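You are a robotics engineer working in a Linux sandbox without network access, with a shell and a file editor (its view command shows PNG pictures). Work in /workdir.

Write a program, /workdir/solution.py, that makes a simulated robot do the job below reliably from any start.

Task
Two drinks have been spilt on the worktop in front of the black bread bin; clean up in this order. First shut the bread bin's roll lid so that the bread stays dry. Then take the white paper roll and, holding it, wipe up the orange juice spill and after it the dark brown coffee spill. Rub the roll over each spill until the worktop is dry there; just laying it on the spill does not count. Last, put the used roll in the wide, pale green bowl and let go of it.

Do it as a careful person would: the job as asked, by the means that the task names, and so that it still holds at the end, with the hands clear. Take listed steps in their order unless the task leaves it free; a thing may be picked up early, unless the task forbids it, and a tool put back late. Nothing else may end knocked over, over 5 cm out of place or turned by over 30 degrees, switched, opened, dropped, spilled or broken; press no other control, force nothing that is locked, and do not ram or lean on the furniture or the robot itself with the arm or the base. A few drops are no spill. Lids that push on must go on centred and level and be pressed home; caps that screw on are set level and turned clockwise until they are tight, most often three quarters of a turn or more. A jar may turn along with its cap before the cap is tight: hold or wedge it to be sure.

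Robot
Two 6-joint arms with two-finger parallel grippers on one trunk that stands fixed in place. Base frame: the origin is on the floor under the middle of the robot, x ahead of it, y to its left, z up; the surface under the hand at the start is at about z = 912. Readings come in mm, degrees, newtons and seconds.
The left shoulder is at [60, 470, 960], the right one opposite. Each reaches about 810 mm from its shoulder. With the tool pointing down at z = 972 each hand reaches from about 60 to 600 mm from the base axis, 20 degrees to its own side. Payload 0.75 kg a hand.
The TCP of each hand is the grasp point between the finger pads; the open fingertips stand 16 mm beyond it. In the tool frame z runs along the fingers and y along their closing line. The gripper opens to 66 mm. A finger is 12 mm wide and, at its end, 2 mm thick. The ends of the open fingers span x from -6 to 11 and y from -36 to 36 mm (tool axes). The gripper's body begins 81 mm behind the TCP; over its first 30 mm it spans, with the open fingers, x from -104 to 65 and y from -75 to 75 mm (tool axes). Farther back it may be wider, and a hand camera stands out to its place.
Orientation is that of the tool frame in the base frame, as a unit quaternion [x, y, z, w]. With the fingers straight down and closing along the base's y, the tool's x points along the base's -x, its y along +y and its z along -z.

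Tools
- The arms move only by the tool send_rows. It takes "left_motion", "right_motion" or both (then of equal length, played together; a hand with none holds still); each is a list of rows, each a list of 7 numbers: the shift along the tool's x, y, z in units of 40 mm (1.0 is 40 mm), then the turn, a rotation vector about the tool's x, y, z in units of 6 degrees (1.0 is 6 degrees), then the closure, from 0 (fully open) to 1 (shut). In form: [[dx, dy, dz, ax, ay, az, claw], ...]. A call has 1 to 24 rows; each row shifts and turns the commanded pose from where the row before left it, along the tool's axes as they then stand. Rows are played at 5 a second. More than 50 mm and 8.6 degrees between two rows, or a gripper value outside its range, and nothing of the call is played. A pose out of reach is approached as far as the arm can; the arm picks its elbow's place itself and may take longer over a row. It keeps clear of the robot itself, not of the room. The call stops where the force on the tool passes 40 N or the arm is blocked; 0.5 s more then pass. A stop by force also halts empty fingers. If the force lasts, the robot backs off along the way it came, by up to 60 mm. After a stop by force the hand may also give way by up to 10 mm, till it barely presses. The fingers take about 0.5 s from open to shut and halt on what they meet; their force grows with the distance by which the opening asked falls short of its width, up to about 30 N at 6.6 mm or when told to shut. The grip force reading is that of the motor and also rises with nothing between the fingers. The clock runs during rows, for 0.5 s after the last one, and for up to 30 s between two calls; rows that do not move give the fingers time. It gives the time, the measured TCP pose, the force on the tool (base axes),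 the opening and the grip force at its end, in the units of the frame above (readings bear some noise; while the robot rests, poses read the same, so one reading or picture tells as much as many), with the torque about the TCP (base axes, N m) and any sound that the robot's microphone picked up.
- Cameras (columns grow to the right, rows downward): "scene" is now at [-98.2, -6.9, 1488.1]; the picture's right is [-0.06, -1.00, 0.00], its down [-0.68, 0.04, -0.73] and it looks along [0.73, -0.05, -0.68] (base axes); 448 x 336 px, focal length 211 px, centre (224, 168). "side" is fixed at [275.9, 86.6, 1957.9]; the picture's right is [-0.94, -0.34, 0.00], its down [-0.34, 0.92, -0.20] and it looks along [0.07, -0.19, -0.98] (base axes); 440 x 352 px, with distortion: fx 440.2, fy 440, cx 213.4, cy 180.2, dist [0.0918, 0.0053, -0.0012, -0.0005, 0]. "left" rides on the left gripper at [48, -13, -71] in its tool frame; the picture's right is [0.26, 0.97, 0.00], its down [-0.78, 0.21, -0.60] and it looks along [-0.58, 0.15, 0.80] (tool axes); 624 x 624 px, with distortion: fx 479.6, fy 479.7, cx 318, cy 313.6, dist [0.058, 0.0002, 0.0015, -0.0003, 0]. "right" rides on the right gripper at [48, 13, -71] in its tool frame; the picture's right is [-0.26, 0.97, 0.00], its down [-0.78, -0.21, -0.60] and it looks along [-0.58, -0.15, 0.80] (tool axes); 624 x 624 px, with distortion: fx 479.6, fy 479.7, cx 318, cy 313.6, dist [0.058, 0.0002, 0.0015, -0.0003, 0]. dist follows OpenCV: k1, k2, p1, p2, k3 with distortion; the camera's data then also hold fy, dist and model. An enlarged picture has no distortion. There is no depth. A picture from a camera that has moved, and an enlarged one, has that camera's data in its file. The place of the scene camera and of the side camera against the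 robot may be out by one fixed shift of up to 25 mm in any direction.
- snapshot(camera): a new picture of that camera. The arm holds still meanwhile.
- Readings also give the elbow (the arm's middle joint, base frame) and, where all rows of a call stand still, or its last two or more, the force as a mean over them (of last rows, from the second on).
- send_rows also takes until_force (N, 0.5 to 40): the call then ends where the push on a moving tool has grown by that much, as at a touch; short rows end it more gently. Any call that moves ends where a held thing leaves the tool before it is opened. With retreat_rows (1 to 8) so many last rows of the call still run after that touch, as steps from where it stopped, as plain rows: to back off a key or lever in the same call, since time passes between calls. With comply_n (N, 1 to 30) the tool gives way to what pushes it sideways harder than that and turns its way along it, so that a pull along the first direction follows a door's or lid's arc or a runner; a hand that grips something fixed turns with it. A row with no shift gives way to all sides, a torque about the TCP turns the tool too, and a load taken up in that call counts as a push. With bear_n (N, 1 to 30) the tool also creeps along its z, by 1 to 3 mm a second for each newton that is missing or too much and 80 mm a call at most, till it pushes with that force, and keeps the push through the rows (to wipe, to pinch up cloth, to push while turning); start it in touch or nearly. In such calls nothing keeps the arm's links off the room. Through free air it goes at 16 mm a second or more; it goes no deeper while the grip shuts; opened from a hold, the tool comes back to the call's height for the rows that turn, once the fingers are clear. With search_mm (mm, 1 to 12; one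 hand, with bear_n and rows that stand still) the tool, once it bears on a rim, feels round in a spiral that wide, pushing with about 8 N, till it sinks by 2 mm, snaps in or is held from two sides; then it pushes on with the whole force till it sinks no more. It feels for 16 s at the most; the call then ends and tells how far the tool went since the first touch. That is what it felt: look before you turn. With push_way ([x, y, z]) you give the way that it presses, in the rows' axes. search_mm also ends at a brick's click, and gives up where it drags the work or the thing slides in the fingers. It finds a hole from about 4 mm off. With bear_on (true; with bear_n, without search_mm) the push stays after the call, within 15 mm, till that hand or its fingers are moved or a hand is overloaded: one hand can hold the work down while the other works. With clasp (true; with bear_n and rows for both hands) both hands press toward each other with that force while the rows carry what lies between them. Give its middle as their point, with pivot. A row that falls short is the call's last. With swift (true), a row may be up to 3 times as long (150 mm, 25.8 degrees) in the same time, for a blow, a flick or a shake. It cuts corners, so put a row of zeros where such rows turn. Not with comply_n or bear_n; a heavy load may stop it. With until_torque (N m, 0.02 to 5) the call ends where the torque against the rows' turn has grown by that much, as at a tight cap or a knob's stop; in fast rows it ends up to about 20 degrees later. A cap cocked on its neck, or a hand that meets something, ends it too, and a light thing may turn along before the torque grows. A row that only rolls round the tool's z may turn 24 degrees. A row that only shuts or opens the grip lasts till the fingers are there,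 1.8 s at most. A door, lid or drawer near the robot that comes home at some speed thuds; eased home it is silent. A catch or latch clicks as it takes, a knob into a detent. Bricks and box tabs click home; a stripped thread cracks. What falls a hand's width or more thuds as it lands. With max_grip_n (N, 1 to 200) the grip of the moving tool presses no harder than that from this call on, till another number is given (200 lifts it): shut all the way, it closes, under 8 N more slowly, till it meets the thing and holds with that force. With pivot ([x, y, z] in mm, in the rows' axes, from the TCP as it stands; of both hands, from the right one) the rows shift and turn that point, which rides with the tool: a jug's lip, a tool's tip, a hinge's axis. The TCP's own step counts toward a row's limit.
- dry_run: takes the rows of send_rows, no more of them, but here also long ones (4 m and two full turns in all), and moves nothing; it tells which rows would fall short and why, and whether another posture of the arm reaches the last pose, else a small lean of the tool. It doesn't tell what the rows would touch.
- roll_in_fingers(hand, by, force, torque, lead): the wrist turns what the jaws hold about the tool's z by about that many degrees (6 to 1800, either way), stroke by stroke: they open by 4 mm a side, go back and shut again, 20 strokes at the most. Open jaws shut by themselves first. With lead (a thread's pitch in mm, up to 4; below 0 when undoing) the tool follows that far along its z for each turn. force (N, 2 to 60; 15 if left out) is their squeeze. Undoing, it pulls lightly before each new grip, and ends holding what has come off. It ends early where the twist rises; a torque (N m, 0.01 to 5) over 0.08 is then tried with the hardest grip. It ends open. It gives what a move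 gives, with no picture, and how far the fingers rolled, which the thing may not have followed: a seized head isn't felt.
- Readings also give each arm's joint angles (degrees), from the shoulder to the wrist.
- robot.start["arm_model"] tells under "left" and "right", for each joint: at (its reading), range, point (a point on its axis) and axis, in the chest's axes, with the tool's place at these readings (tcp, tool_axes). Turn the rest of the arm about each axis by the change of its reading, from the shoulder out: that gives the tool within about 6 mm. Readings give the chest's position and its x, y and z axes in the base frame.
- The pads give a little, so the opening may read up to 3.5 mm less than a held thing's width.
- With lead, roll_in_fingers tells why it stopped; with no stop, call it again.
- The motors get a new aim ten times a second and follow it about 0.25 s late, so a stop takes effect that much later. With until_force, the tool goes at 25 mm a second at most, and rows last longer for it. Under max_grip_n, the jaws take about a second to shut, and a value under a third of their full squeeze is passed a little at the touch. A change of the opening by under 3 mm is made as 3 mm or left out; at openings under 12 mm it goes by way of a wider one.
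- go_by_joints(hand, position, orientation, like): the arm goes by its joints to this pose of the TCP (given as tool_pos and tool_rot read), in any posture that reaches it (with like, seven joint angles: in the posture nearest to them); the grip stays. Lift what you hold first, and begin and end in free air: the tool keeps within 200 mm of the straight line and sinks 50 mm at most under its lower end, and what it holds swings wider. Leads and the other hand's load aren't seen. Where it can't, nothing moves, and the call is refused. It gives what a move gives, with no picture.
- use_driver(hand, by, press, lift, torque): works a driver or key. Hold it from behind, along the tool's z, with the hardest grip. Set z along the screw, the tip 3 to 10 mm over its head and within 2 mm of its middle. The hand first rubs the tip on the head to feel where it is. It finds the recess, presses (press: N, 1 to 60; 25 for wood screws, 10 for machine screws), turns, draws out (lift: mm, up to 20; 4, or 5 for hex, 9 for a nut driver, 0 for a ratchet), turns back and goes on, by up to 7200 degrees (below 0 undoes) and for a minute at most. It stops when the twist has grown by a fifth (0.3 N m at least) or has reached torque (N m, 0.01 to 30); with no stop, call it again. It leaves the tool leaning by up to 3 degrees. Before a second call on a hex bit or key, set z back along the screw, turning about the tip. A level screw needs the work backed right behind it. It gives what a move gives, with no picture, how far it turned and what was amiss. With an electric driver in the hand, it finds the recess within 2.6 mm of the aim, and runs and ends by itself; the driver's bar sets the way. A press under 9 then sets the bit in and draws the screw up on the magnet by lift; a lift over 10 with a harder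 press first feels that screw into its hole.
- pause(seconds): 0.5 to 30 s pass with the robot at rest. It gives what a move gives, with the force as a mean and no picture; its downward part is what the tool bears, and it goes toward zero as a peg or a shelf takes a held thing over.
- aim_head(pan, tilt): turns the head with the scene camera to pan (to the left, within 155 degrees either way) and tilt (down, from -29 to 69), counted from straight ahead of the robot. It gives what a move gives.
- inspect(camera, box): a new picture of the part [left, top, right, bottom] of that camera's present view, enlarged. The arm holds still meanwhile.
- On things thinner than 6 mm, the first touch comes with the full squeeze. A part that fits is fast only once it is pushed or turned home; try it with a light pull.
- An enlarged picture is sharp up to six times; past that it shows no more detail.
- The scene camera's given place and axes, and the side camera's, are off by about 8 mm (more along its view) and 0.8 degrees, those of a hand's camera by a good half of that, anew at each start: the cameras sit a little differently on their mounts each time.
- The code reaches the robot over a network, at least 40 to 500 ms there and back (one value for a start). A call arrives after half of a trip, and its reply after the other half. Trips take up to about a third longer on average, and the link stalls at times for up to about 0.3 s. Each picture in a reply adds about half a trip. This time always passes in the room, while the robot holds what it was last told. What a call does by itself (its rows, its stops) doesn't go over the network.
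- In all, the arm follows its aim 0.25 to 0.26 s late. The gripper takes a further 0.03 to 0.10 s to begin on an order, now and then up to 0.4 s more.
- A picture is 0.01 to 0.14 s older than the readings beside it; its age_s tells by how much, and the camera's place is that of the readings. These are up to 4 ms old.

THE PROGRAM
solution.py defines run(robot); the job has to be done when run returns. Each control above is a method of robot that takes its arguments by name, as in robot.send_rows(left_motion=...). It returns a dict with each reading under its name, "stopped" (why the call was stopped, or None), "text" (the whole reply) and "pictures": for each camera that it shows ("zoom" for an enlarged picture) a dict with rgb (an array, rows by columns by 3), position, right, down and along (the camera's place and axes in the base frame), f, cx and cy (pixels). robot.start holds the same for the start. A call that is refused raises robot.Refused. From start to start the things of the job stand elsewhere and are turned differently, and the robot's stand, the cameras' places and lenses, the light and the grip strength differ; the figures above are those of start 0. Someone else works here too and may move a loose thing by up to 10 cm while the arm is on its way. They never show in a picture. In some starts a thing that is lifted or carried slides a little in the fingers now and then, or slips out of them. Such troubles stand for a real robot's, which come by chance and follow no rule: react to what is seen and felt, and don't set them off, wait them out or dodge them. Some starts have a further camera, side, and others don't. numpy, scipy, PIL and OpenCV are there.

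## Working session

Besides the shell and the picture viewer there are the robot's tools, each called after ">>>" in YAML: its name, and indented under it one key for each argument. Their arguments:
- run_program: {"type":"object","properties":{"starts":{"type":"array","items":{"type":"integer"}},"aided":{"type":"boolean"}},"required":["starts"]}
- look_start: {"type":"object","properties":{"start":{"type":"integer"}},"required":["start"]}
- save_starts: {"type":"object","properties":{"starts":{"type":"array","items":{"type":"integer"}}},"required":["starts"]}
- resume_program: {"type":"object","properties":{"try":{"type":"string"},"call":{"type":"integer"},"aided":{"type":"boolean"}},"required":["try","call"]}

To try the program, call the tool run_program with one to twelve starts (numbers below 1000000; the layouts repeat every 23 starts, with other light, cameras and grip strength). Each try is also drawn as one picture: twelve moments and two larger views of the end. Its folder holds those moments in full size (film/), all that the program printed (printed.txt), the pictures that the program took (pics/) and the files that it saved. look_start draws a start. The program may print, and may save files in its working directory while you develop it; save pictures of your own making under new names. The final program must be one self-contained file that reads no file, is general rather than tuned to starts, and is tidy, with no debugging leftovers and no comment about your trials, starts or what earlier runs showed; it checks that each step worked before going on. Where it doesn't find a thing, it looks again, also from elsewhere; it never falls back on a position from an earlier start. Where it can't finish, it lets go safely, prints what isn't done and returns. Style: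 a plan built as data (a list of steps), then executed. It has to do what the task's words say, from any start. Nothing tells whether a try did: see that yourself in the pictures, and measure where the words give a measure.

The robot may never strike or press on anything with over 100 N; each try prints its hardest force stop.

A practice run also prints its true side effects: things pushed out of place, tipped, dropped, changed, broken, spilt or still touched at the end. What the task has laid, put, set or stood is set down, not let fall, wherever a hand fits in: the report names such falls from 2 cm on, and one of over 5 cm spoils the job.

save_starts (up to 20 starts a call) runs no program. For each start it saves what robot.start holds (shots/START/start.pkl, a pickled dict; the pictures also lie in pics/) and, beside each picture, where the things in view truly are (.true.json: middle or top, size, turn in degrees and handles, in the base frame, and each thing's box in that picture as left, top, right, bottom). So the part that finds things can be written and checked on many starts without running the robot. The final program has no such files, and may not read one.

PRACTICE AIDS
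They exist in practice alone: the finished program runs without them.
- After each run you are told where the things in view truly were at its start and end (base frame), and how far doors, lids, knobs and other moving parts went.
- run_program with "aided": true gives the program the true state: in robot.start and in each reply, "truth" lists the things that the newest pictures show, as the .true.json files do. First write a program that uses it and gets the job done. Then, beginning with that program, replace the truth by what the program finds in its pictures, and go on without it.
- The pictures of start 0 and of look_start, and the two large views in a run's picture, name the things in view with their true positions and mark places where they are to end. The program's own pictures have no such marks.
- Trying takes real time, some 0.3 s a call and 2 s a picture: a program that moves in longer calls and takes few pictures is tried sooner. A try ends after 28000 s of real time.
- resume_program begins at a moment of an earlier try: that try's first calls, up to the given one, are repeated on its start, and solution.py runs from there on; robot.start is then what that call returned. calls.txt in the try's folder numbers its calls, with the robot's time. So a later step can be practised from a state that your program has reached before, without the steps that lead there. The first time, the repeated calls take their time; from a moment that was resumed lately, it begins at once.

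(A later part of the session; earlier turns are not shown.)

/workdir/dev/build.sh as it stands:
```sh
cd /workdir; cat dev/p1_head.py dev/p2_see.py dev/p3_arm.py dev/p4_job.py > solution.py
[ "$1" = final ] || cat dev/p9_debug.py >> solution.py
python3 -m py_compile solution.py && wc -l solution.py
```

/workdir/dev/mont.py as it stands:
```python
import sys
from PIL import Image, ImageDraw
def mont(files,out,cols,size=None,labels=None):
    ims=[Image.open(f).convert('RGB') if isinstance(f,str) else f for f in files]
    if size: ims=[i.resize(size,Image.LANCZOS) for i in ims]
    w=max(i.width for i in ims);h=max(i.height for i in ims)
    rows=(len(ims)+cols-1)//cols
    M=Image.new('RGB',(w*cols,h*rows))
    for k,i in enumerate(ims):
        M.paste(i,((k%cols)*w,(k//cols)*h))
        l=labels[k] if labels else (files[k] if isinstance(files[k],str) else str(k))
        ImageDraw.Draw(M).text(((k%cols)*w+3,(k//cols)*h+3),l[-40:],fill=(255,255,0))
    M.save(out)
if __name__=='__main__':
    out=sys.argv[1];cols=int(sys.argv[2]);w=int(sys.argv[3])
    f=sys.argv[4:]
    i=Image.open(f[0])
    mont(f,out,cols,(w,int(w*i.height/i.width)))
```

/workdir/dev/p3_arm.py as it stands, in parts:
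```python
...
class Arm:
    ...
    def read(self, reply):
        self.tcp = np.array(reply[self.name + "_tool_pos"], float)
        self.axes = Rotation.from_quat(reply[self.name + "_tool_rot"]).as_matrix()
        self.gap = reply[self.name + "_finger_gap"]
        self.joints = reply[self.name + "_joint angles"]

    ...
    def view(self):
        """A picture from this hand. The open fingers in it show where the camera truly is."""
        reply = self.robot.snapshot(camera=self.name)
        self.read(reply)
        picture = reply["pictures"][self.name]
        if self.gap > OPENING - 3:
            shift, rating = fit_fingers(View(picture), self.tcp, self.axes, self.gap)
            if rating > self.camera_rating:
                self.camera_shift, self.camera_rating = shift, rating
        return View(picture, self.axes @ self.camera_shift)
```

```bash
cd /workdir; cat dev/p2_see.py dev/p9_debug.py
```

```text
# ---------------------------------------------------------------- finding things

def spot_bowl(view):
    """Roughly where the map shows a pale green disc of the bowl's size."""
    colours = np.nan_to_num(view.level(WORKTOP + RIM_HEIGHT))
    pale = (green(colours) < 0.35) & (light(colours) > np.percentile(light(colours), 95) - 0.9)
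    tint = pale * np.maximum(green(colours) + 0.12, 0)
    rating = ring_mean(tint, 0, BOWL_RADIUS - 8) - ring_mean(tint, BOWL_RADIUS + 8, BOWL_RADIUS + 35)
    if rating.max() < 0.08:
        raise Trouble("the bowl is not in sight")
    return CELLS.reshape(-1, 2)[rating.argmax()]


def fit_bowl(view, guess, height_span=0.0):
    """The middle of the bowl's rim, sought also this far above and below its known height."""
    outward = at_height(heading(np.arange(0, 360, 3)), 0)
    middle = at_height(guess, WORKTOP + RIM_HEIGHT)
    sight = middle - view.eye
    fits = []
    for rise in lattice([height_span], 2)[:, 0]:
        start = middle + sight * rise / sight[2]
        shift, rating = fit_outline(view, start + BOWL_RADIUS * outward, outward,
                                    lambda inside, outside: np.tanh(green(inside - outside) / 0.15),
                                    [((24, 24, 0), 3, 4), ((3, 3, 0), 0.5, 1.5)])
        fits.append((rating, start + shift))
    rating, middle = max(fits, key=lambda fit: fit[0])
    if rating < 0.3:
        raise Trouble("the bowl's rim is not clear")
    return middle


def worktop_colour(view, bowl):
    """The commonest colour behind and beside the bowl."""
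    off = CELLS - bowl
    colours = view.level(WORKTOP)[(abs(length(off) - 220) < 100) & (off[..., 0] > 0)]
    colours = colours[np.isfinite(light(colours))]
    if len(colours) < 500:
        raise Trouble("the worktop is not in sight")
    colours = colours[light(colours) > np.percentile(light(colours), 80) - 0.6]
    choices = np.arange(-0.3, 0.6, 0.01)
    alike = abs(warmth(colours) - choices[:, None]) < 0.05
    return np.median(colours[alike[alike.sum(1).argmax()]], axis=0)


def spot_roll(view, worktop, base=WORKTOP):
    """Roughly where the map shows the top of the upright roll: a white ring with a dark core."""
    colours = np.nan_to_num(view.level(base + ROLL_HEIGHT) - worktop, nan=-1.0)
    shade = np.clip(light(colours), -0.3, 0.6)
    white = (warmth(colours) < -0.04) & (green(colours) < 0.14) & (shade > 0)
    ring = ring_mean(shade, CORE_RADIUS + 5, ROLL_RADIUS - 6)
    share = ring_mean(white, CORE_RADIUS + 5, ROLL_RADIUS - 6)
    rating = np.minimum(ring - ring_mean(shade, 0, CORE_RADIUS - 4), 0.4) * share ** 3
    if rating.max() < 0.12:
        raise Trouble("the roll is not seen standing upright")
    return CELLS.reshape(-1, 2)[rating.argmax()]


def fit_roll(view, worktop, guess, base=WORKTOP):
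    """Where the upright roll stands, from its outline and its core."""
    away = bearing(guess - view.eye[:2])
    back = at_height(heading(away + np.arange(-80, 81, 8)), 0)
    sides = np.repeat(at_height(heading(away + np.array([-94, 94])), 0), 14, axis=0)
    rises = np.tile(np.linspace(8, ROLL_HEIGHT - 8, 14), 2)[:, None]
    core = at_height(heading(np.arange(0, 360, 20)), 0)
    points = at_height(guess, base) + np.vstack([
        (ROLL_RADIUS - 1) * back + (ROLL_HEIGHT - 1) * UP, -(ROLL_RADIUS - 1) * back + UP,
        ROLL_RADIUS * sides + rises * UP, CORE_RADIUS * core + ROLL_HEIGHT * UP])

    def contrast(inside, outside):
        paper = (light(inside - worktop) > -0.6) & (warmth(inside - worktop) < 0.05)
        step = np.hypot(light(inside - outside), 2 * warmth(inside - outside))
        return paper * np.tanh(step / 0.3)

    shift, rating = fit_outline(view, points, np.vstack([back, -back, sides, -core]), contrast,
                                [((36, 36, 0), 2, 3), ((3, 3, 0), 0.5, 1.5)])
    if rating < 0.3:
        raise Trouble("the roll's outline is not clear")
    return guess + shift[:2]


def fit_core(view, guess, span):
    """The middle of the core's mouth in a hand camera's picture."""
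    outward = at_height(heading(np.arange(0, 360, 10)), 0)

    def contrast(inside, outside):
        return (light(outside) > 4.3) * np.tanh(light(outside - inside) / 0.25)

    shift, rating = fit_outline(view, guess + CORE_RADIUS * outward, outward, contrast,
                                [((span, span, 22), 2, 8), ((4, 4, 4), 0.5, 2.5)])
    if rating < 0.5:
        raise Trouble("the roll's core is not where it was")
    return guess + shift


def fit_fingers(view, tcp, axes, gap):
    """How far a hand camera's given place is out, in tool axes, from the open fingers' edges."""
    points, outward = [], []
    for side, taper in ((-1, 0.17), (1, 0.135)):
        for back in np.linspace(1, 36, 24):
            points.append([-4 - taper * back, side * gap / 2, FINGERTIP - back])
            outward.append([-1, 0, taper])
        for x in np.linspace(-3.3, 5.8, 16):
            points.append([x, side * gap / 2, FINGERTIP])
            outward.append([0, 0, 1])
    shift, rating = fit_outline(view, tcp + np.array(points) @ axes.T, np.array(outward) @ axes.T,
                                lambda inside, outside: np.tanh(abs(light(inside - outside)) / 0.35),
                                [((13, 13, 13), 1, 3), ((1.5, 1.5, 1.5), 0.25, 1.5)])
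    return -shift @ axes, rating


def fit_bin_front(view, worktop, bowl):
    """A point on the top edge of the bin's tan front strip, and the way into the bin."""
    colours = np.nan_to_num(view.level(WORKTOP + STRIP_HEIGHT) - worktop)
    dark = (light(colours) < -0.85) & (warmth(colours) < 0.3)
    tan = (light(colours) > -0.85) & (warmth(colours) > 0.05)
    edge = np.roll(tan, 3, axis=0) & np.roll(dark, -3, axis=0) & (CELLS[..., 0] > bowl[0])
    points = CELLS[edge]
    best = np.zeros(len(points), bool)
    for inward in heading(np.arange(-30, 30.1, 0.5)):
        depth = points @ inward
        counts = np.convolve(np.bincount(np.maximum(depth, 0).astype(int), minlength=12), np.ones(12), "same")
        on_line = abs(depth - counts.argmax()) < 7
        if on_line.sum() > best.sum():
            best = on_line
    if best.sum() * CELL ** 2 < 0.4 * 12 * BIN_WIDTH:
        raise Trouble("the bread bin is not in sight")
    x, y = points[best].T
    slope, intercept = np.polyfit(y, x, 1)
    middle = np.mean(np.percentile(y, [2, 98]))
    return np.array([intercept + slope * middle, middle]), unit(np.array([1.0, -slope]))


def fit_bar(view, guess, along, span):
    """Lines of sight to the two ends of the handle's bright bar, sought within span of a guess."""
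    across = unit(np.cross(along, guess - view.eye))
    ticks, rows = np.arange(-110, 110, 0.5), np.arange(-span - 7, span + 7, 1.0)
    best = (0.0, None)
    for slant in np.radians(np.arange(-7, 7.1, 1)):
        chart = guess + ticks[:, None] * (along + slant * across) + rows[:, None, None] * across
        shade = np.nan_to_num(light(view.at(chart)), nan=4.0)
        bar, below, above = ndimage.maximum_filter1d(shade, 3, axis=0)[7:-7], shade[:-14], shade[14:]
        ridge = np.minimum(bar - (below + above) / 2 - 1.2, bar - np.maximum(below, above) - 0.5)
        total = np.cumsum(np.clip(ridge, -0.6, 0.4), axis=1)
        gain = total - np.minimum.accumulate(total, axis=1)
        row, last = np.unravel_index(gain.argmax(), gain.shape)
        first = total[row, :last + 1].argmin()
        if gain[row, last] > best[0]:
            best = (gain[row, last], chart[row + 7, [first, last]])
    if best[1] is None or abs(length(best[1][1] - best[1][0]) / HANDLE_LENGTH - 1) > 0.3:
        raise Trouble("the lid's handle is not clear")
    return unit(best[1] - view.eye)


def find_spills(view, worktop, open_top):
    """The cells of the orange juice and of the dark coffee."""
    colours = np.nan_to_num(view.level(WORKTOP) - worktop)
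    spills = {}
    for name, shade in (("juice", light(colours) > -0.55), ("coffee", light(colours) <= -0.55)):
        core = ndimage.binary_opening((warmth(colours) > 0.33) & shade & open_top, iterations=3)
        found = patches(core, 1000)
        if not found:
            raise Trouble(f"the {name} is not in sight")
        spills[name] = ndimage.binary_fill_holes((distance_to(found[0]) < 9) & (warmth(colours) > 0.2) & open_top)
    return spills


def align_with_map(view, worktop, wet, dry):
    """Where a hand camera sees the spills' outline: the turn and shift for View.moved."""
    slope = np.stack(np.gradient(ndimage.gaussian_filter(wet.astype(float), 2)), -1)
    rim = wet & ~ndimage.binary_erosion(wet) & (distance_to(dry) < 8)
    if rim.sum() < 40:
        raise Trouble("too little of the spill's outline is seen")
    outward = at_height(-unit(slope[rim][::3]), 0)
    points = at_height(CELLS[rim][::3], WORKTOP) + CELL / 2 * outward
    about = points.mean(0)

    def contrast(inside, outside):
        within, without = (np.tanh((warmth(c - worktop) - 0.25) / 0.15) for c in (inside, outside))
        return (within - without) / 2

    rough, _ = fit_outline(view, points, outward, contrast, [((66, 66, 12), 4, 9)])
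    fits = []
    for turn in np.arange(-8, 8.1, 1):
        shift, rating = fit_outline(view.moved(about, turn, rough), points, outward, contrast,
                                    [((9, 9, 9), 3, 5), ((2, 2, 2), 1, 3)])
        fits.append((rating, turn, rough + Rotation.from_euler("z", turn, degrees=True).apply(shift)))
    rating, turn, shift = max(fits, key=lambda fit: fit[0])
    if rating < 0.25:
        raise Trouble("the hand camera does not show the spill")
    return about, turn, shift


# ---- development wrapper
import builtins, traceback, pickle, functools
np.set_printoptions(precision=1, suppress=True, linewidth=220)
_f = open('log.txt', 'w')
def log(*a):
    _f.write(' '.join(str(x) for x in a) + '\n'); _f.flush()
def print(*a):
    builtins.print(*a); log('!!!!', *a)
    if 'Done' not in a[0]: log(traceback.format_exc()[-700:])
_S = {'n': 0, 'truth': {}, 'job': None, 'k': 0}
class _Robot:
    def __init__(s, r): s.r = r; s.start = r.start; s.Refused = r.Refused
    def __getattr__(s, name):
        def call(**kw):
            rep = getattr(s.r, name)(**kw); _S['n'] += 1
            if name in ('send_rows', 'go_by_joints'):
                side = kw.get('hand') or ('left' if 'left_motion' in kw else 'right'); arm = getattr(_S['job'], side)
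                ex = [l for l in rep['text'].split('\n') if not l.startswith(('clock', 'left_', 'right_', 'chest', 'head', 'left j', 'right j'))]
                log('  ', _S['n'], side[0], len(kw.get(side + '_motion', [])), 'B' if 'bear_n' in kw else '', 't', rep['clock'], 'tcp', rep[side + '_tool_pos'], 'aim', arm.aim, 'F', rep[side + '_wrist_force'], 'gap', rep[side + '_finger_gap'], ex or '', rep['stopped'] or '')
            elif 'truth' in rep:
                log('  ', _S['n'], name, kw.get('camera', ''), [(t['name'][:6], t['centre'], t.get('tilt', t.get('now')), t.get('yaw')) for t in rep['truth'] if t['name'] in ('toilet roll', 'pasta bowl', 'bread bin roll')])
            else: log('  ', _S['n'], name, kw.get('camera', ''))
            return rep
        return call
def _brief(v):
    if isinstance(v, np.ndarray): return v if v.size < 7 else '[%s]' % (v.sum() if v.dtype == bool else len(v))
    if isinstance(v, (tuple, list)): return ' '.join(str(_brief(x)) for x in v[:4])
    if isinstance(v, float): return round(v, 2)
    return v if isinstance(v, (int, str, dict, type(None))) else getattr(v, 'name', '')
def _wrap(f, state=False):
    @functools.wraps(f)
    def g(*a, **k):
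        if state: log('>', f.__name__, *[_brief(x) for x in a[1:]])
        r = f(*a, **k); j = _S['job']; s = j.scene
        log('<', f.__name__, _brief(r), *(('off', j.offset, 'z', j.stand_z, 'bowl', s.bowl, 'front', s.front, round(bearing(s.inward), 1), {n: int(w.sum() * 4) for n, w in s.wet.items()}) if state and hasattr(s, 'wet') else ()))
        if f.__name__ in ('check_spill', 'look_under_rim'):
            im = np.zeros(CELLS.shape[:2] + (3,), np.uint8); im[s.room() > 0] = 60; im[s.spills['juice'] | s.spills['coffee']] += 40; im[length(CELLS - s.bowl) < 103] = (90, 140, 90); im[s.bin_distance(CELLS) == 0] = (120, 60, 60)
            im[s.wet['juice']] = (0, 160, 255); im[s.wet['coffee']] = (0, 0, 255)
            if 'loop' in _S: im[cell_of(_S['loop'])] = 255
            cv2.imwrite('map_%03d.png' % _S['n'], im[20:260, 40:320][::-1, ::-1])
        if f.__name__ == 'rubbing_loop': _S['loop'] = r
        return r
    return g
for _n in ('fit_core', 'fit_roll', 'fit_fingers', 'spot_roll', 'align_with_map', 'rubbing_loop'): globals()[_n] = _wrap(globals()[_n])
Scene.handle_angle = _wrap(Scene.handle_angle)
for _n in ('grasp', 'carry', 'check_spill', 'make_room', 'rub', 'look_under_rim', 'let_go', 'recover', 'look_at_held_roll'): setattr(Job, _n, _wrap(getattr(Job, _n), True))
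PLAN = [(w, _wrap(m, True), a, t) for w, m, a, t in PLAN]
_init = Job.__init__
def _init2(self, robot): _init(self, robot); _S['job'] = self
Job.__init__ = _init2
_run = run
def run(robot):
    r = _Robot(robot); _run(r)
    j = _S['job']; s = j.scene
    try:
        s.zoom(at_height(s.bowl + [120, -30], WORKTOP), 230)
        t = s.bowl + j.offset + [80, -70]
        j.right.move([[t[0], t[1] - 215, 1110]], tool_axes(90, 22)); r.snapshot(camera='right'); j.right.park()
    except Exception as e: log('dev look', e)
```

```bash
cd /workdir; python3 - <<'E'
s=open('dev/p3_arm.py').read()
s=s.replace('''        reply = self.robot.snapshot(camera=self.name)
        self.read(reply)
        picture = reply["pictures"][self.name]
''','''        picture = self.robot.snapshot(camera=self.name)["pictures"][self.name]
''')
open('dev/p3_arm.py','w').write(s)
E
bash dev/build.sh; cat dev/show.py
```

```text
1064 solution.py
import sys,glob,os; sys.path.insert(0,'/workdir/dev')
from mont import mont; from PIL import Image
# usage: show.py rundir pattern cols width [first last]
d=sorted(glob.glob('/workdir/runs/'+sys.argv[1]+'*'))[-1]
fs=sorted(f for p in sys.argv[2].split(',') for f in glob.glob(d+'/pics/*'+p+'*.png'))
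cols=int(sys.argv[3]);w=int(sys.argv[4])
if len(sys.argv)>5: fs=fs[int(sys.argv[5]):int(sys.argv[6])]
ims=[]
for f in fs:
    i=Image.open(f).convert('RGB'); ims.append(i.resize((w,int(w*i.height/i.width)),Image.LANCZOS))
mont(ims,'/workdir/dev/m1.png',cols,labels=[os.path.basename(f) for f in fs])
```

>>> run_program:
  starts: [0]
  aided: true

```text
start 0: the program ran to its end; ended at 124 s after 100 calls; force stops 0; side effects: toilet roll4 was laid on the spill, not wiped over it; picture: runs/014_start0/film.png
truly, at the start (base frame, mm): bread bin roll middle [772.0, -175.0, 1076.0], turned to 48.0 degrees (shut 0.0, open 68.0); toilet roll middle [354.0, 58.0, 962.0], turned -164.0 degrees; pasta bowl4 top [340.0, -170.0, 919.0], turned 0.0 degrees; checked tea towel middle [368.0, 390.0, 982.0], its own corners [[377.0, 264.0, 931.0], [393.0, 476.0, 920.0], [349.0, 515.0, 969.0], [361.0, 284.0, 941.0]], 25% lying open; pasta bowl middle [340.0, -170.0, 935.0], turned 0.0 degrees; food tub middle [485.0, 463.0, 978.0], turned 0.0 degrees; food tub middle [485.0, 465.0, 961.0], turned 0.0 degrees; glass middle [538.0, 303.0, 978.0], turned 0.0 degrees; dish rack middle [577.0, 395.0, 976.0], turned 0.0 degrees; mixing bowl middle [650.0, 467.0, 983.0], turned 0.0 degrees; dish brush middle [677.0, 645.0, 1030.0], turned 1.0 degrees; bowl middle [650.0, 322.0, 964.0], turned 0.0 degrees
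truly, at the end (base frame, mm): bread bin roll middle [670.0, -175.0, 1037.0], turned to -0.0 degrees (shut 0.0, open 68.0); toilet roll middle [460.0, -278.0, 962.0], turned 171.0 degrees; pasta bowl4 top [340.0, -170.0, 919.0], turned 0.0 degrees; checked tea towel middle [368.0, 390.0, 982.0], its own corners [[377.0, 264.0, 931.0], [393.0, 476.0, 920.0], [349.0, 515.0, 969.0], [361.0, 284.0, 941.0]], 25% lying open; food tub middle [485.0, 463.0, 978.0], turned 0.0 degrees; food tub middle [485.0, 465.0, 961.0], turned 0.0 degrees; glass middle [538.0, 303.0, 978.0], turned 0.0 degrees; dish rack middle [577.0, 395.0, 976.0], turned 0.0 degrees; pasta bowl middle [340.0, -170.0, 935.0], turned 0.0 degrees; mixing bowl middle [650.0, 467.0, 983.0], turned 0.0 degrees; oven function knob middle [268.0, -550.0, 788.0], turned to 0.0 degrees (shut 0.0, open 270.0); large frying pan middle [592.0, -530.0, 954.0], turned 154.0 degrees; dish brush middle [677.0, 645.0, 1030.0], turned 1.0 degrees; bowl middle [650.0, 322.0, 964.0], turned 0.0 degrees
truly, parts that move: bread bin roll turns from 0 (shut) to 68 (open) degrees: 48 at the start, -0 to 48.4 on the way, -0 at the end; oven function knob turns from 0 (shut) to 270 (open) degrees: 0 at the start, 0 to 0 on the way, 0 at the end; washing machine start button slides from 0 (shut) to 2 (open) mm: -0 at the start, -0 to -0 on the way, -0 at the end; oven temperature knob turns from 0 (shut) to 260 (open) degrees: 0 at the start, 0 to 0 on the way, 0 at the end; washing machine power button slides from 0 (shut) to 2 (open) mm: -0 at the start, -0 to -0 on the way, -0 at the end; left wall socket switch turns from -7 (shut) to 7 (open) degrees: 7 at the start, 7 to 7 on the way, 7 at the end; right wall socket switch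 turns from -7 (shut) to 7 (open) degrees: 7 at the start, 7 to 7 on the way, 7 at the end; washing machine program dial turns from 0 (shut) to 315 (open) degrees: -0 at the start, -0 to -0 on the way, -0 at the end
take the paper roll: the roll's core is not where it was
wipe up the juice: the roll's outline is not clear
wipe up the juice: the roll's outline is not clear
wipe up the juice: the roll's outline is not clear
wipe up the juice: the roll's outline is not clear
wipe up the juice: the roll's outline is not clear
wipe up the juice: the roll's outline is not clear
Not done: wipe up the juice; wipe up the coffee; put the roll in the bowl; make sure that the bin is still shut; take the hands away
```

```bash
cd /workdir; cut -c1-230 runs/014_start0/log.txt | head -130; python3 dev/show.py 014 right,zoom 5 330
```

```text
> look_round 0
   1 r 7  t 2.2 tcp [301.9, -472.0, 1188.2] aim [ 300. -470. 1190.] F [10.3, 0.2, 11.5] gap 65.9  
   2 r 0  t 3.0 tcp [302.2, -470.9, 1187.9] aim [ 300. -470. 1190.] F [3.5, -2.0, 6.3] gap 65.9  
   3 aim_head  [('bread ', [772.0, -175.0, 1076.0], 48.0, None), ('toilet', [354.0, 58.0, 962.0], 0, -164.0), ('pasta ', [340.0, -170.0, 935.0], 0, 0.0)]
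   4 snapshot scene [('bread ', [772.0, -175.0, 1076.0], 48.0, None), ('toilet', [354.0, 58.0, 962.0], 0, -164.0), ('pasta ', [340.0, -170.0, 935.0], 0, 0.0)]
   5 aim_head  [('bread ', [772.0, -175.0, 1076.0], 48.0, None), ('toilet', [354.0, 58.0, 962.0], 0, -164.0), ('pasta ', [340.0, -170.0, 935.0], 0, 0.0)]
   6 snapshot scene [('bread ', [772.0, -175.0, 1076.0], 48.0, None), ('toilet', [354.0, 58.0, 962.0], 0, -164.0), ('pasta ', [340.0, -170.0, 935.0], 0, 0.0)]
   7 inspect scene [('bread ', [772.0, -175.0, 1076.0], 48.0, None), ('toilet', [354.0, 58.0, 962.0], 0, -164.0), ('pasta ', [340.0, -170.0, 935.0], 0, 0.0)]
   8 snapshot scene [('bread ', [772.0, -175.0, 1076.0], 48.0, None), ('toilet', [354.0, 58.0, 962.0], 0, -164.0), ('pasta ', [340.0, -170.0, 935.0], 0, 0.0)]
   9 inspect scene [('bread ', [772.0, -175.0, 1076.0], 48.0, None), ('toilet', [354.0, 58.0, 962.0], 0, -164.0), ('pasta ', [340.0, -170.0, 935.0], 0, 0.0)]
< look_round None off [0. 0.] z None bowl [ 348.7 -178.5] front [ 619.3 -185. ] -0.5 {'juice': 11340, 'coffee': 12428}
> map_juice 0
> look_under_rim right juice
   10 r 13  t 9.6 tcp [426.7, -490.8, 1111.7] aim [ 428.  -489.8 1117. ] F [-16.1, 4.2, -11.5] gap 65.9  
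   11 snapshot right [('bread ', [772.0, -175.0, 1076.0], 48.0, None), ('toilet', [354.0, 58.0, 962.0], 0, -164.0), ('pasta ', [340.0, -170.0, 935.0], 0, 0.0)]
< fit_fingers [ 2.  -6.3  0.4] 
< align_with_map [ 486.3 -317.1  912. ] -3.0 [-23.6   3.8 -22. ]
< look_under_rim [ 486.3 -317.1  912. ] -3.0 [-23.6   3.8 -22. ] off [0. 0.] z None bowl [ 348.7 -178.5] front [ 619.3 -185. ] -0.5 {'juice': 15408, 'coffee': 12428}
   12 r 13  t 13.4 tcp [304.4, -469.8, 1183.3] aim [ 300. -470. 1190.] F [6.3, -0.8, 0.1] gap 65.9  
   13 r 0  t 14.2 tcp [303.9, -469.9, 1183.3] aim [ 300. -470. 1190.] F [4.6, -0.5, 0.3] gap 65.9  
< map_juice None off [0. 0.] z None bowl [ 348.7 -178.5] front [ 619.3 -185. ] -0.5 {'juice': 15408, 'coffee': 12428}
> shut_lid 0
   14 inspect scene [('bread ', [772.0, -175.0, 1076.0], 48.0, None), ('toilet', [354.0, 58.0, 962.0], 0, -164.0), ('pasta ', [340.0, -170.0, 935.0], 0, 0.0)]
< handle_angle 57.2
   15 r 14  t 17.9 tcp [583.5, -186.4, 1138.9] aim [ 585.3 -182.1 1148. ] F [-15.8, -11.1, -7.4] gap 65.9  
   16 snapshot right [('bread ', [772.0, -175.0, 1076.0], 48.0, None), ('toilet', [354.0, 58.0, 962.0], 0, -164.0), ('pasta ', [340.0, -170.0, 935.0], 0, 0.0)]
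< fit_fingers [ 1.3 -6.9  1.3] 
   17 r 8  t 20.6 tcp [665.5, -192.6, 1102.3] aim [ 667.5 -193.8 1111.3] F [-26.1, -10.9, -9.6] gap 0.0  
   18 r 2  t 21.6 tcp [668.7, -192.5, 1108.7] aim [ 669.5 -195.  1120.3] F [-25.1, -11.4, -10.3] gap 0.0  
   19 r 1  t 22.4 tcp [668.8, -193.7, 1107.7] aim [ 668.3 -196.2 1122.9] F [-14.9, -6.3, -7.1] gap 0.0  
   20 r 1  t 23.2 tcp [668.1, -193.8, 1106.7] aim [ 667.  -196.3 1126.5] F [-18.3, -7.7, -10.7] gap 0.0  
   21 r 1  t 24.0 tcp [667.7, -194.5, 1111.4] aim [ 666.4 -196.3 1131.1] F [-18.7, -8.3, -10.7] gap 0.0  
   22 r 6  t 25.8 tcp [680.5, -194.8, 1099.2] aim [ 683.1 -195.6 1111.3] F [-25.6, -10.3, -7.9] gap 0.0  
   23 r 15  t 29.4 tcp [630.9, -195.2, 1037.5] aim [ 597.5 -195.  1004.7] F [23.3, 10.5, 2.7] gap 0.0  
   24 r 14  t 32.9 tcp [600.1, -196.3, 987.9] aim [ 597.5 -195.  1004.7] F [18.0, 9.2, 4.0] gap 0.0 ['heard: thud'] 
   25 r 6  t 34.7 tcp [565.1, -195.2, 1006.9] aim [ 560.6 -194.9 1030.5] F [17.2, 9.2, -1.7] gap 0.0  
   26 r 15  t 38.3 tcp [304.8, -469.3, 1185.2] aim [ 300. -470. 1190.] F [4.5, 1.1, -3.1] gap 65.9  
   27 r 0  t 39.1 tcp [303.2, -470.5, 1185.8] aim [ 300. -470. 1190.] F [10.0, 0.7, 11.9] gap 65.9  
   28 inspect scene [('bread ', [670.0, -175.0, 1037.0], -0.0, None), ('toilet', [354.0, 58.0, 962.0], 0, -164.0), ('pasta ', [340.0, -170.0, 935.0], 0, 0.0)]
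< handle_angle 9.8
< shut_lid None off [-7.4 15.8] z None bowl [ 348.7 -178.5] front [ 618.  -184.2] -0.2 {'juice': 15408, 'coffee': 12428}
> take_roll 0
   29 snapshot scene [('bread ', [670.0, -175.0, 1037.0], -0.0, None), ('toilet', [354.0, 58.0, 962.0], 0, -164.0), ('pasta ', [340.0, -170.0, 935.0], 0, 0.0)]
< spot_roll [354.  42.]
   30 inspect scene [('bread ', [670.0, -175.0, 1037.0], -0.0, None), ('toilet', [354.0, 58.0, 962.0], 0, -164.0), ('pasta ', [340.0, -170.0, 935.0], 0, 0.0)]
< fit_roll [365.5  45. ]
> grasp right [365.5  45. ]
   31 r 17  t 43.8 tcp [348.7, -6.3, 1096.9] aim [ 351.1   -5.6 1097.1] F [1.6, 3.9, 7.8] gap 65.9  
   32 snapshot right [('bread ', [670.0, -175.0, 1037.0], -0.0, None), ('toilet', [354.0, 58.0, 962.0], 0, -164.0), ('pasta ', [340.0, -170.0, 935.0], 0, 0.0)]
< fit_fingers [ 1.3 -7.  -0. ] 
< fit_core [ 360.6   59.8 1004. ]
   33 r 7  t 46.3 tcp [371.0, 18.9, 1036.3] aim [ 374.4   19.7 1044.2] F [-9.1, -12.6, -1.9] gap 65.9  
   34 snapshot right [('bread ', [670.0, -175.0, 1037.0], -0.0, None), ('toilet', [414.0, -20.0, 962.0], 0, -164.0), ('pasta ', [340.0, -170.0, 935.0], 0, 0.0)]
< fit_fingers [ 1.4 -6.6  0.2] 
!!!! take the paper roll: the roll's core is not where it was
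^^^^^^^^^^^^^^^^^^^^^
  File "solution.py", line 1039, in g
    r = f(*a, **k); j = _S['job']; s = j.scene
  File "solution.py", line 833, in take_roll
    self.grasp(self.right, place)
    ~~~~~~~~~~^^^^^^^^^^^^^^^^^^^
  File "solution.py", line 1039, in g
    r = f(*a, **k); j = _S['job']; s = j.scene
  File "solution.py", line 758, in grasp
    before, core = core, fit_core(arm.view(), core, 30)
                         ~~~~~~~~^^^^^^^^^^^^^^^^^^^^^^
  File "solution.py", line 1039, in g
    r = f(*a, **k); j = _S['job']; s = j.scene
  File "solution.py", line 294, in fit_core
    raise Trouble("the roll's core is not where it was")
<run_path>.Trouble: the roll's core is not where it was

> recover
   35 r 4  t 48.2 tcp [371.5, 19.3, 1036.6] aim [ 374.4   19.7 1044.2] F [-7.8, -10.1, -1.5] gap 65.9  
   36 r 8  t 50.5 tcp [360.9, 1.5, 1061.4] aim [ 358.6   -2.2 1092.2] F [-1.3, -0.2, -9.5] gap 65.9  
   37 r 17  t 54.5 tcp [303.2, -467.6, 1179.4] aim [ 300. -470. 1190.] F [0.3, 0.8, -10.7] gap 65.9  
   38 r 0  t 55.3 tcp [302.6, -469.7, 1181.5] aim [ 300. -470. 1190.] F [-2.0, 2.5, -11.7] gap 65.9  
   39 l 3  t 56.5 tcp [303.3, 470.3, 1189.0] aim [ 300.  470. 1190.] F [9.6, -1.7, 12.8] gap 65.9  
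   40 l 0  t 57.3 tcp [303.0, 470.1, 1186.8] aim [ 300.  470. 1190.] F [8.2, -2.4, 10.0] gap 65.9  
< recover None off [-7.4 15.8] z None bowl [ 349.2 -178.5] front [ 618.  -184.2] -0.2 {'juice': 15408, 'coffee': 12428}
> take_roll 1
   41 snapshot scene [('bread ', [670.0, -175.0, 1037.0], -0.0, None), ('toilet', [414.0, -20.0, 962.0], 0, -164.0), ('pasta ', [340.0, -170.0, 935.0], 0, 0.0)]
< spot_roll [420. -26.]
   42 inspect scene [('bread ', [670.0, -175.0, 1037.0], -0.0, None), ('toilet', [414.0, -20.0, 962.0], 0, -164.0), ('pasta ', [340.0, -170.0, 935.0], 0, 0.0)]
< fit_roll [425. -31.]
> grasp right [425. -31.]
   43 r 15  t 61.3 tcp [398.4, -79.2, 1097.1] aim [ 400.2  -79.7 1097.1] F [0.6, 3.4, 7.0] gap 65.9  
   44 snapshot right [('bread ', [670.0, -175.0, 1037.0], -0.0, None), ('toilet', [414.0, -20.0, 962.0], 0, -164.0), ('pasta ', [340.0, -170.0, 935.0], 0, 0.0)]
< fit_fingers [ 4.5 -8.3 -5.2] 
< fit_core [ 421.6  -18.2 1004. ]
   45 r 7  t 63.9 tcp [426.1, -59.9, 1040.3] aim [ 428.2  -60.8 1044. ] F [-2.8, -0.5, 3.3] gap 65.9  
   46 snapshot right [('bread ', [670.0, -175.0, 1037.0], -0.0, None), ('toilet', [414.0, -20.0, 962.0], 0, -164.0), ('pasta ', [340.0, -170.0, 935.0], 0, 0.0)]
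< fit_fingers [ 6.1 -9.  -7.1] 
< fit_core [ 417.6  -16.2 1006. ]
   47 r 2  t 65.4 tcp [431.6, -54.0, 1023.4] aim [ 433.   -50.6 1032.6] F [-12.1, -15.0, -4.8] gap 65.9  
   48 snapshot right [('bread ', [670.0, -175.0, 1037.0], -0.0, None), ('toilet', [414.0, -20.0, 962.0], 0, -164.0), ('pasta ', [340.0, -170.0, 935.0], 0, 0.0)]
< fit_fingers [ 6.5 -9.2 -8.2] 
< fit_core [ 417.1  -15.2 1006.5]
   49 r 10  t 68.5 tcp [442.2, -34.5, 1003.5] aim [ 445.6  -31.5 1010.6] F [-10.6, -14.7, -0.9] gap 65.5  
   50 r 4  t 70.1 tcp [443.3, -32.8, 1004.6] aim [ 445.6  -31.5 1010.6] F [-9.1, -10.9, 6.6] gap 35.3  
< grasp None off [-7.4 15.8] z 1004.6 bowl [ 348.7 -178. ] front [ 618.  -184.2] -0.2 {'juice': 15408, 'coffee': 12428}
> look_at_held_roll right
   51 inspect scene [('bread ', [670.0, -175.0, 1037.0], -0.0, None), ('toilet', [420.0, -13.0, 964.0], 4, -167.0), ('pasta ', [340.0, -170.0, 935.0], 0, 0.0)]
< fit_roll [434.2 -27.3]
< look_at_held_roll [434.2 -27.3] off [-14.4  17.8] z 1004.6 bowl [ 348.7 -178. ] front [ 618.  -184.2] -0.2 {'juice': 15408, 'coffee': 12428}
< take_roll None off [-14.4  17.8] z 1004.6 bowl [ 348.7 -178. ] front [ 618.  -184.2] -0.2 {'juice': 15408, 'coffee': 12428}
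> wipe 0
> carry right [ 472. -300.] 22.99
   52 r 4  t 71.7 tcp [443.8, -32.8, 1024.0] aim [ 445.6  -31.5 1040.6] F [-12.2, -14.5, -9.2] gap 32.4  
   53 r 2  t 72.7 tcp [444.4, -31.7, 1035.6] aim [ 445.6  -31.5 1051.2] F [-13.7, -15.0, -9.0] gap 32.4  
   54 r 8  t 74.9 tcp [513.8, -109.7, 1026.7] aim [ 513.8 -112.3 1051.2] F [17.0, 14.2, 5.0] gap 32.0  
   55 r 1  t 75.7 tcp [513.1, -111.4, 1026.4] aim [ 513.8 -112.3 1059.1] F [-4.2, -2.8, -9.9] gap 32.0  
   56 r 2  t 76.7 tcp [513.7, -111.0, 1038.1] aim [ 513.8 -112.3 1067.3] F [-6.6, -3.4, -10.0] gap 32.0  
   57 r 9  t 79.2 tcp [524.0, -221.7, 1042.6] aim [ 522.2 -224.8 1067.3] F [18.0, 11.1, 5.1] gap 32.0  
   58 r 8  t 81.4 tcp [473.3, -309.7, 1050.5] aim [ 470.5 -312.6 1067.3] F [16.1, 7.1, 4.2] gap 31.3  
   59 r 7  t 83.4 tcp [470.0, -312.5, 1019.3] aim [ 470.5 -312.6 1025.4] F [6.4, 2.8, 5.4] gap 31.0  
   60 r 11 B t 86.2 tcp [471.0, -311.8, 1010.0] aim [ 470.5 -312.6 1025.4] F [1.3, 0.5, 6.6] gap 30.6  
< carry None off [-14.4  17.8] z 1004.6 bowl [ 348.7 -178. ] front [ 618.  -184.2] -0.2 {'juice': 15408, 'coffee': 12428}
   61 r 1 B t 87.0 tcp [471.0, -311.9, 1010.0] aim [ 471.  -311.8 1025.4] F [1.2, -2.1, 9.1] gap 30.6  
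> check_spill juice
   62 inspect scene [('bread ', [670.0, -175.0, 1037.0], -0.0, None), ('toilet', [463.0, -282.0, 971.0], 11, 168.0), ('pasta ', [340.0, -170.0, 935.0], 0, 0.0)]
> look_at_held_roll right 
!!!! wipe up the juice: the roll's outline is not clear
n wipe
    self.check_spill(name)
    ~~~~~~~~~~~~~~~~^^^^^^
  File "solution.py", line 1039, in g
    r = f(*a, **k); j = _S['job']; s = j.scene
  File "solution.py", line 850, in check_spill
    place = self.look_at_held_roll(arm, view)
```

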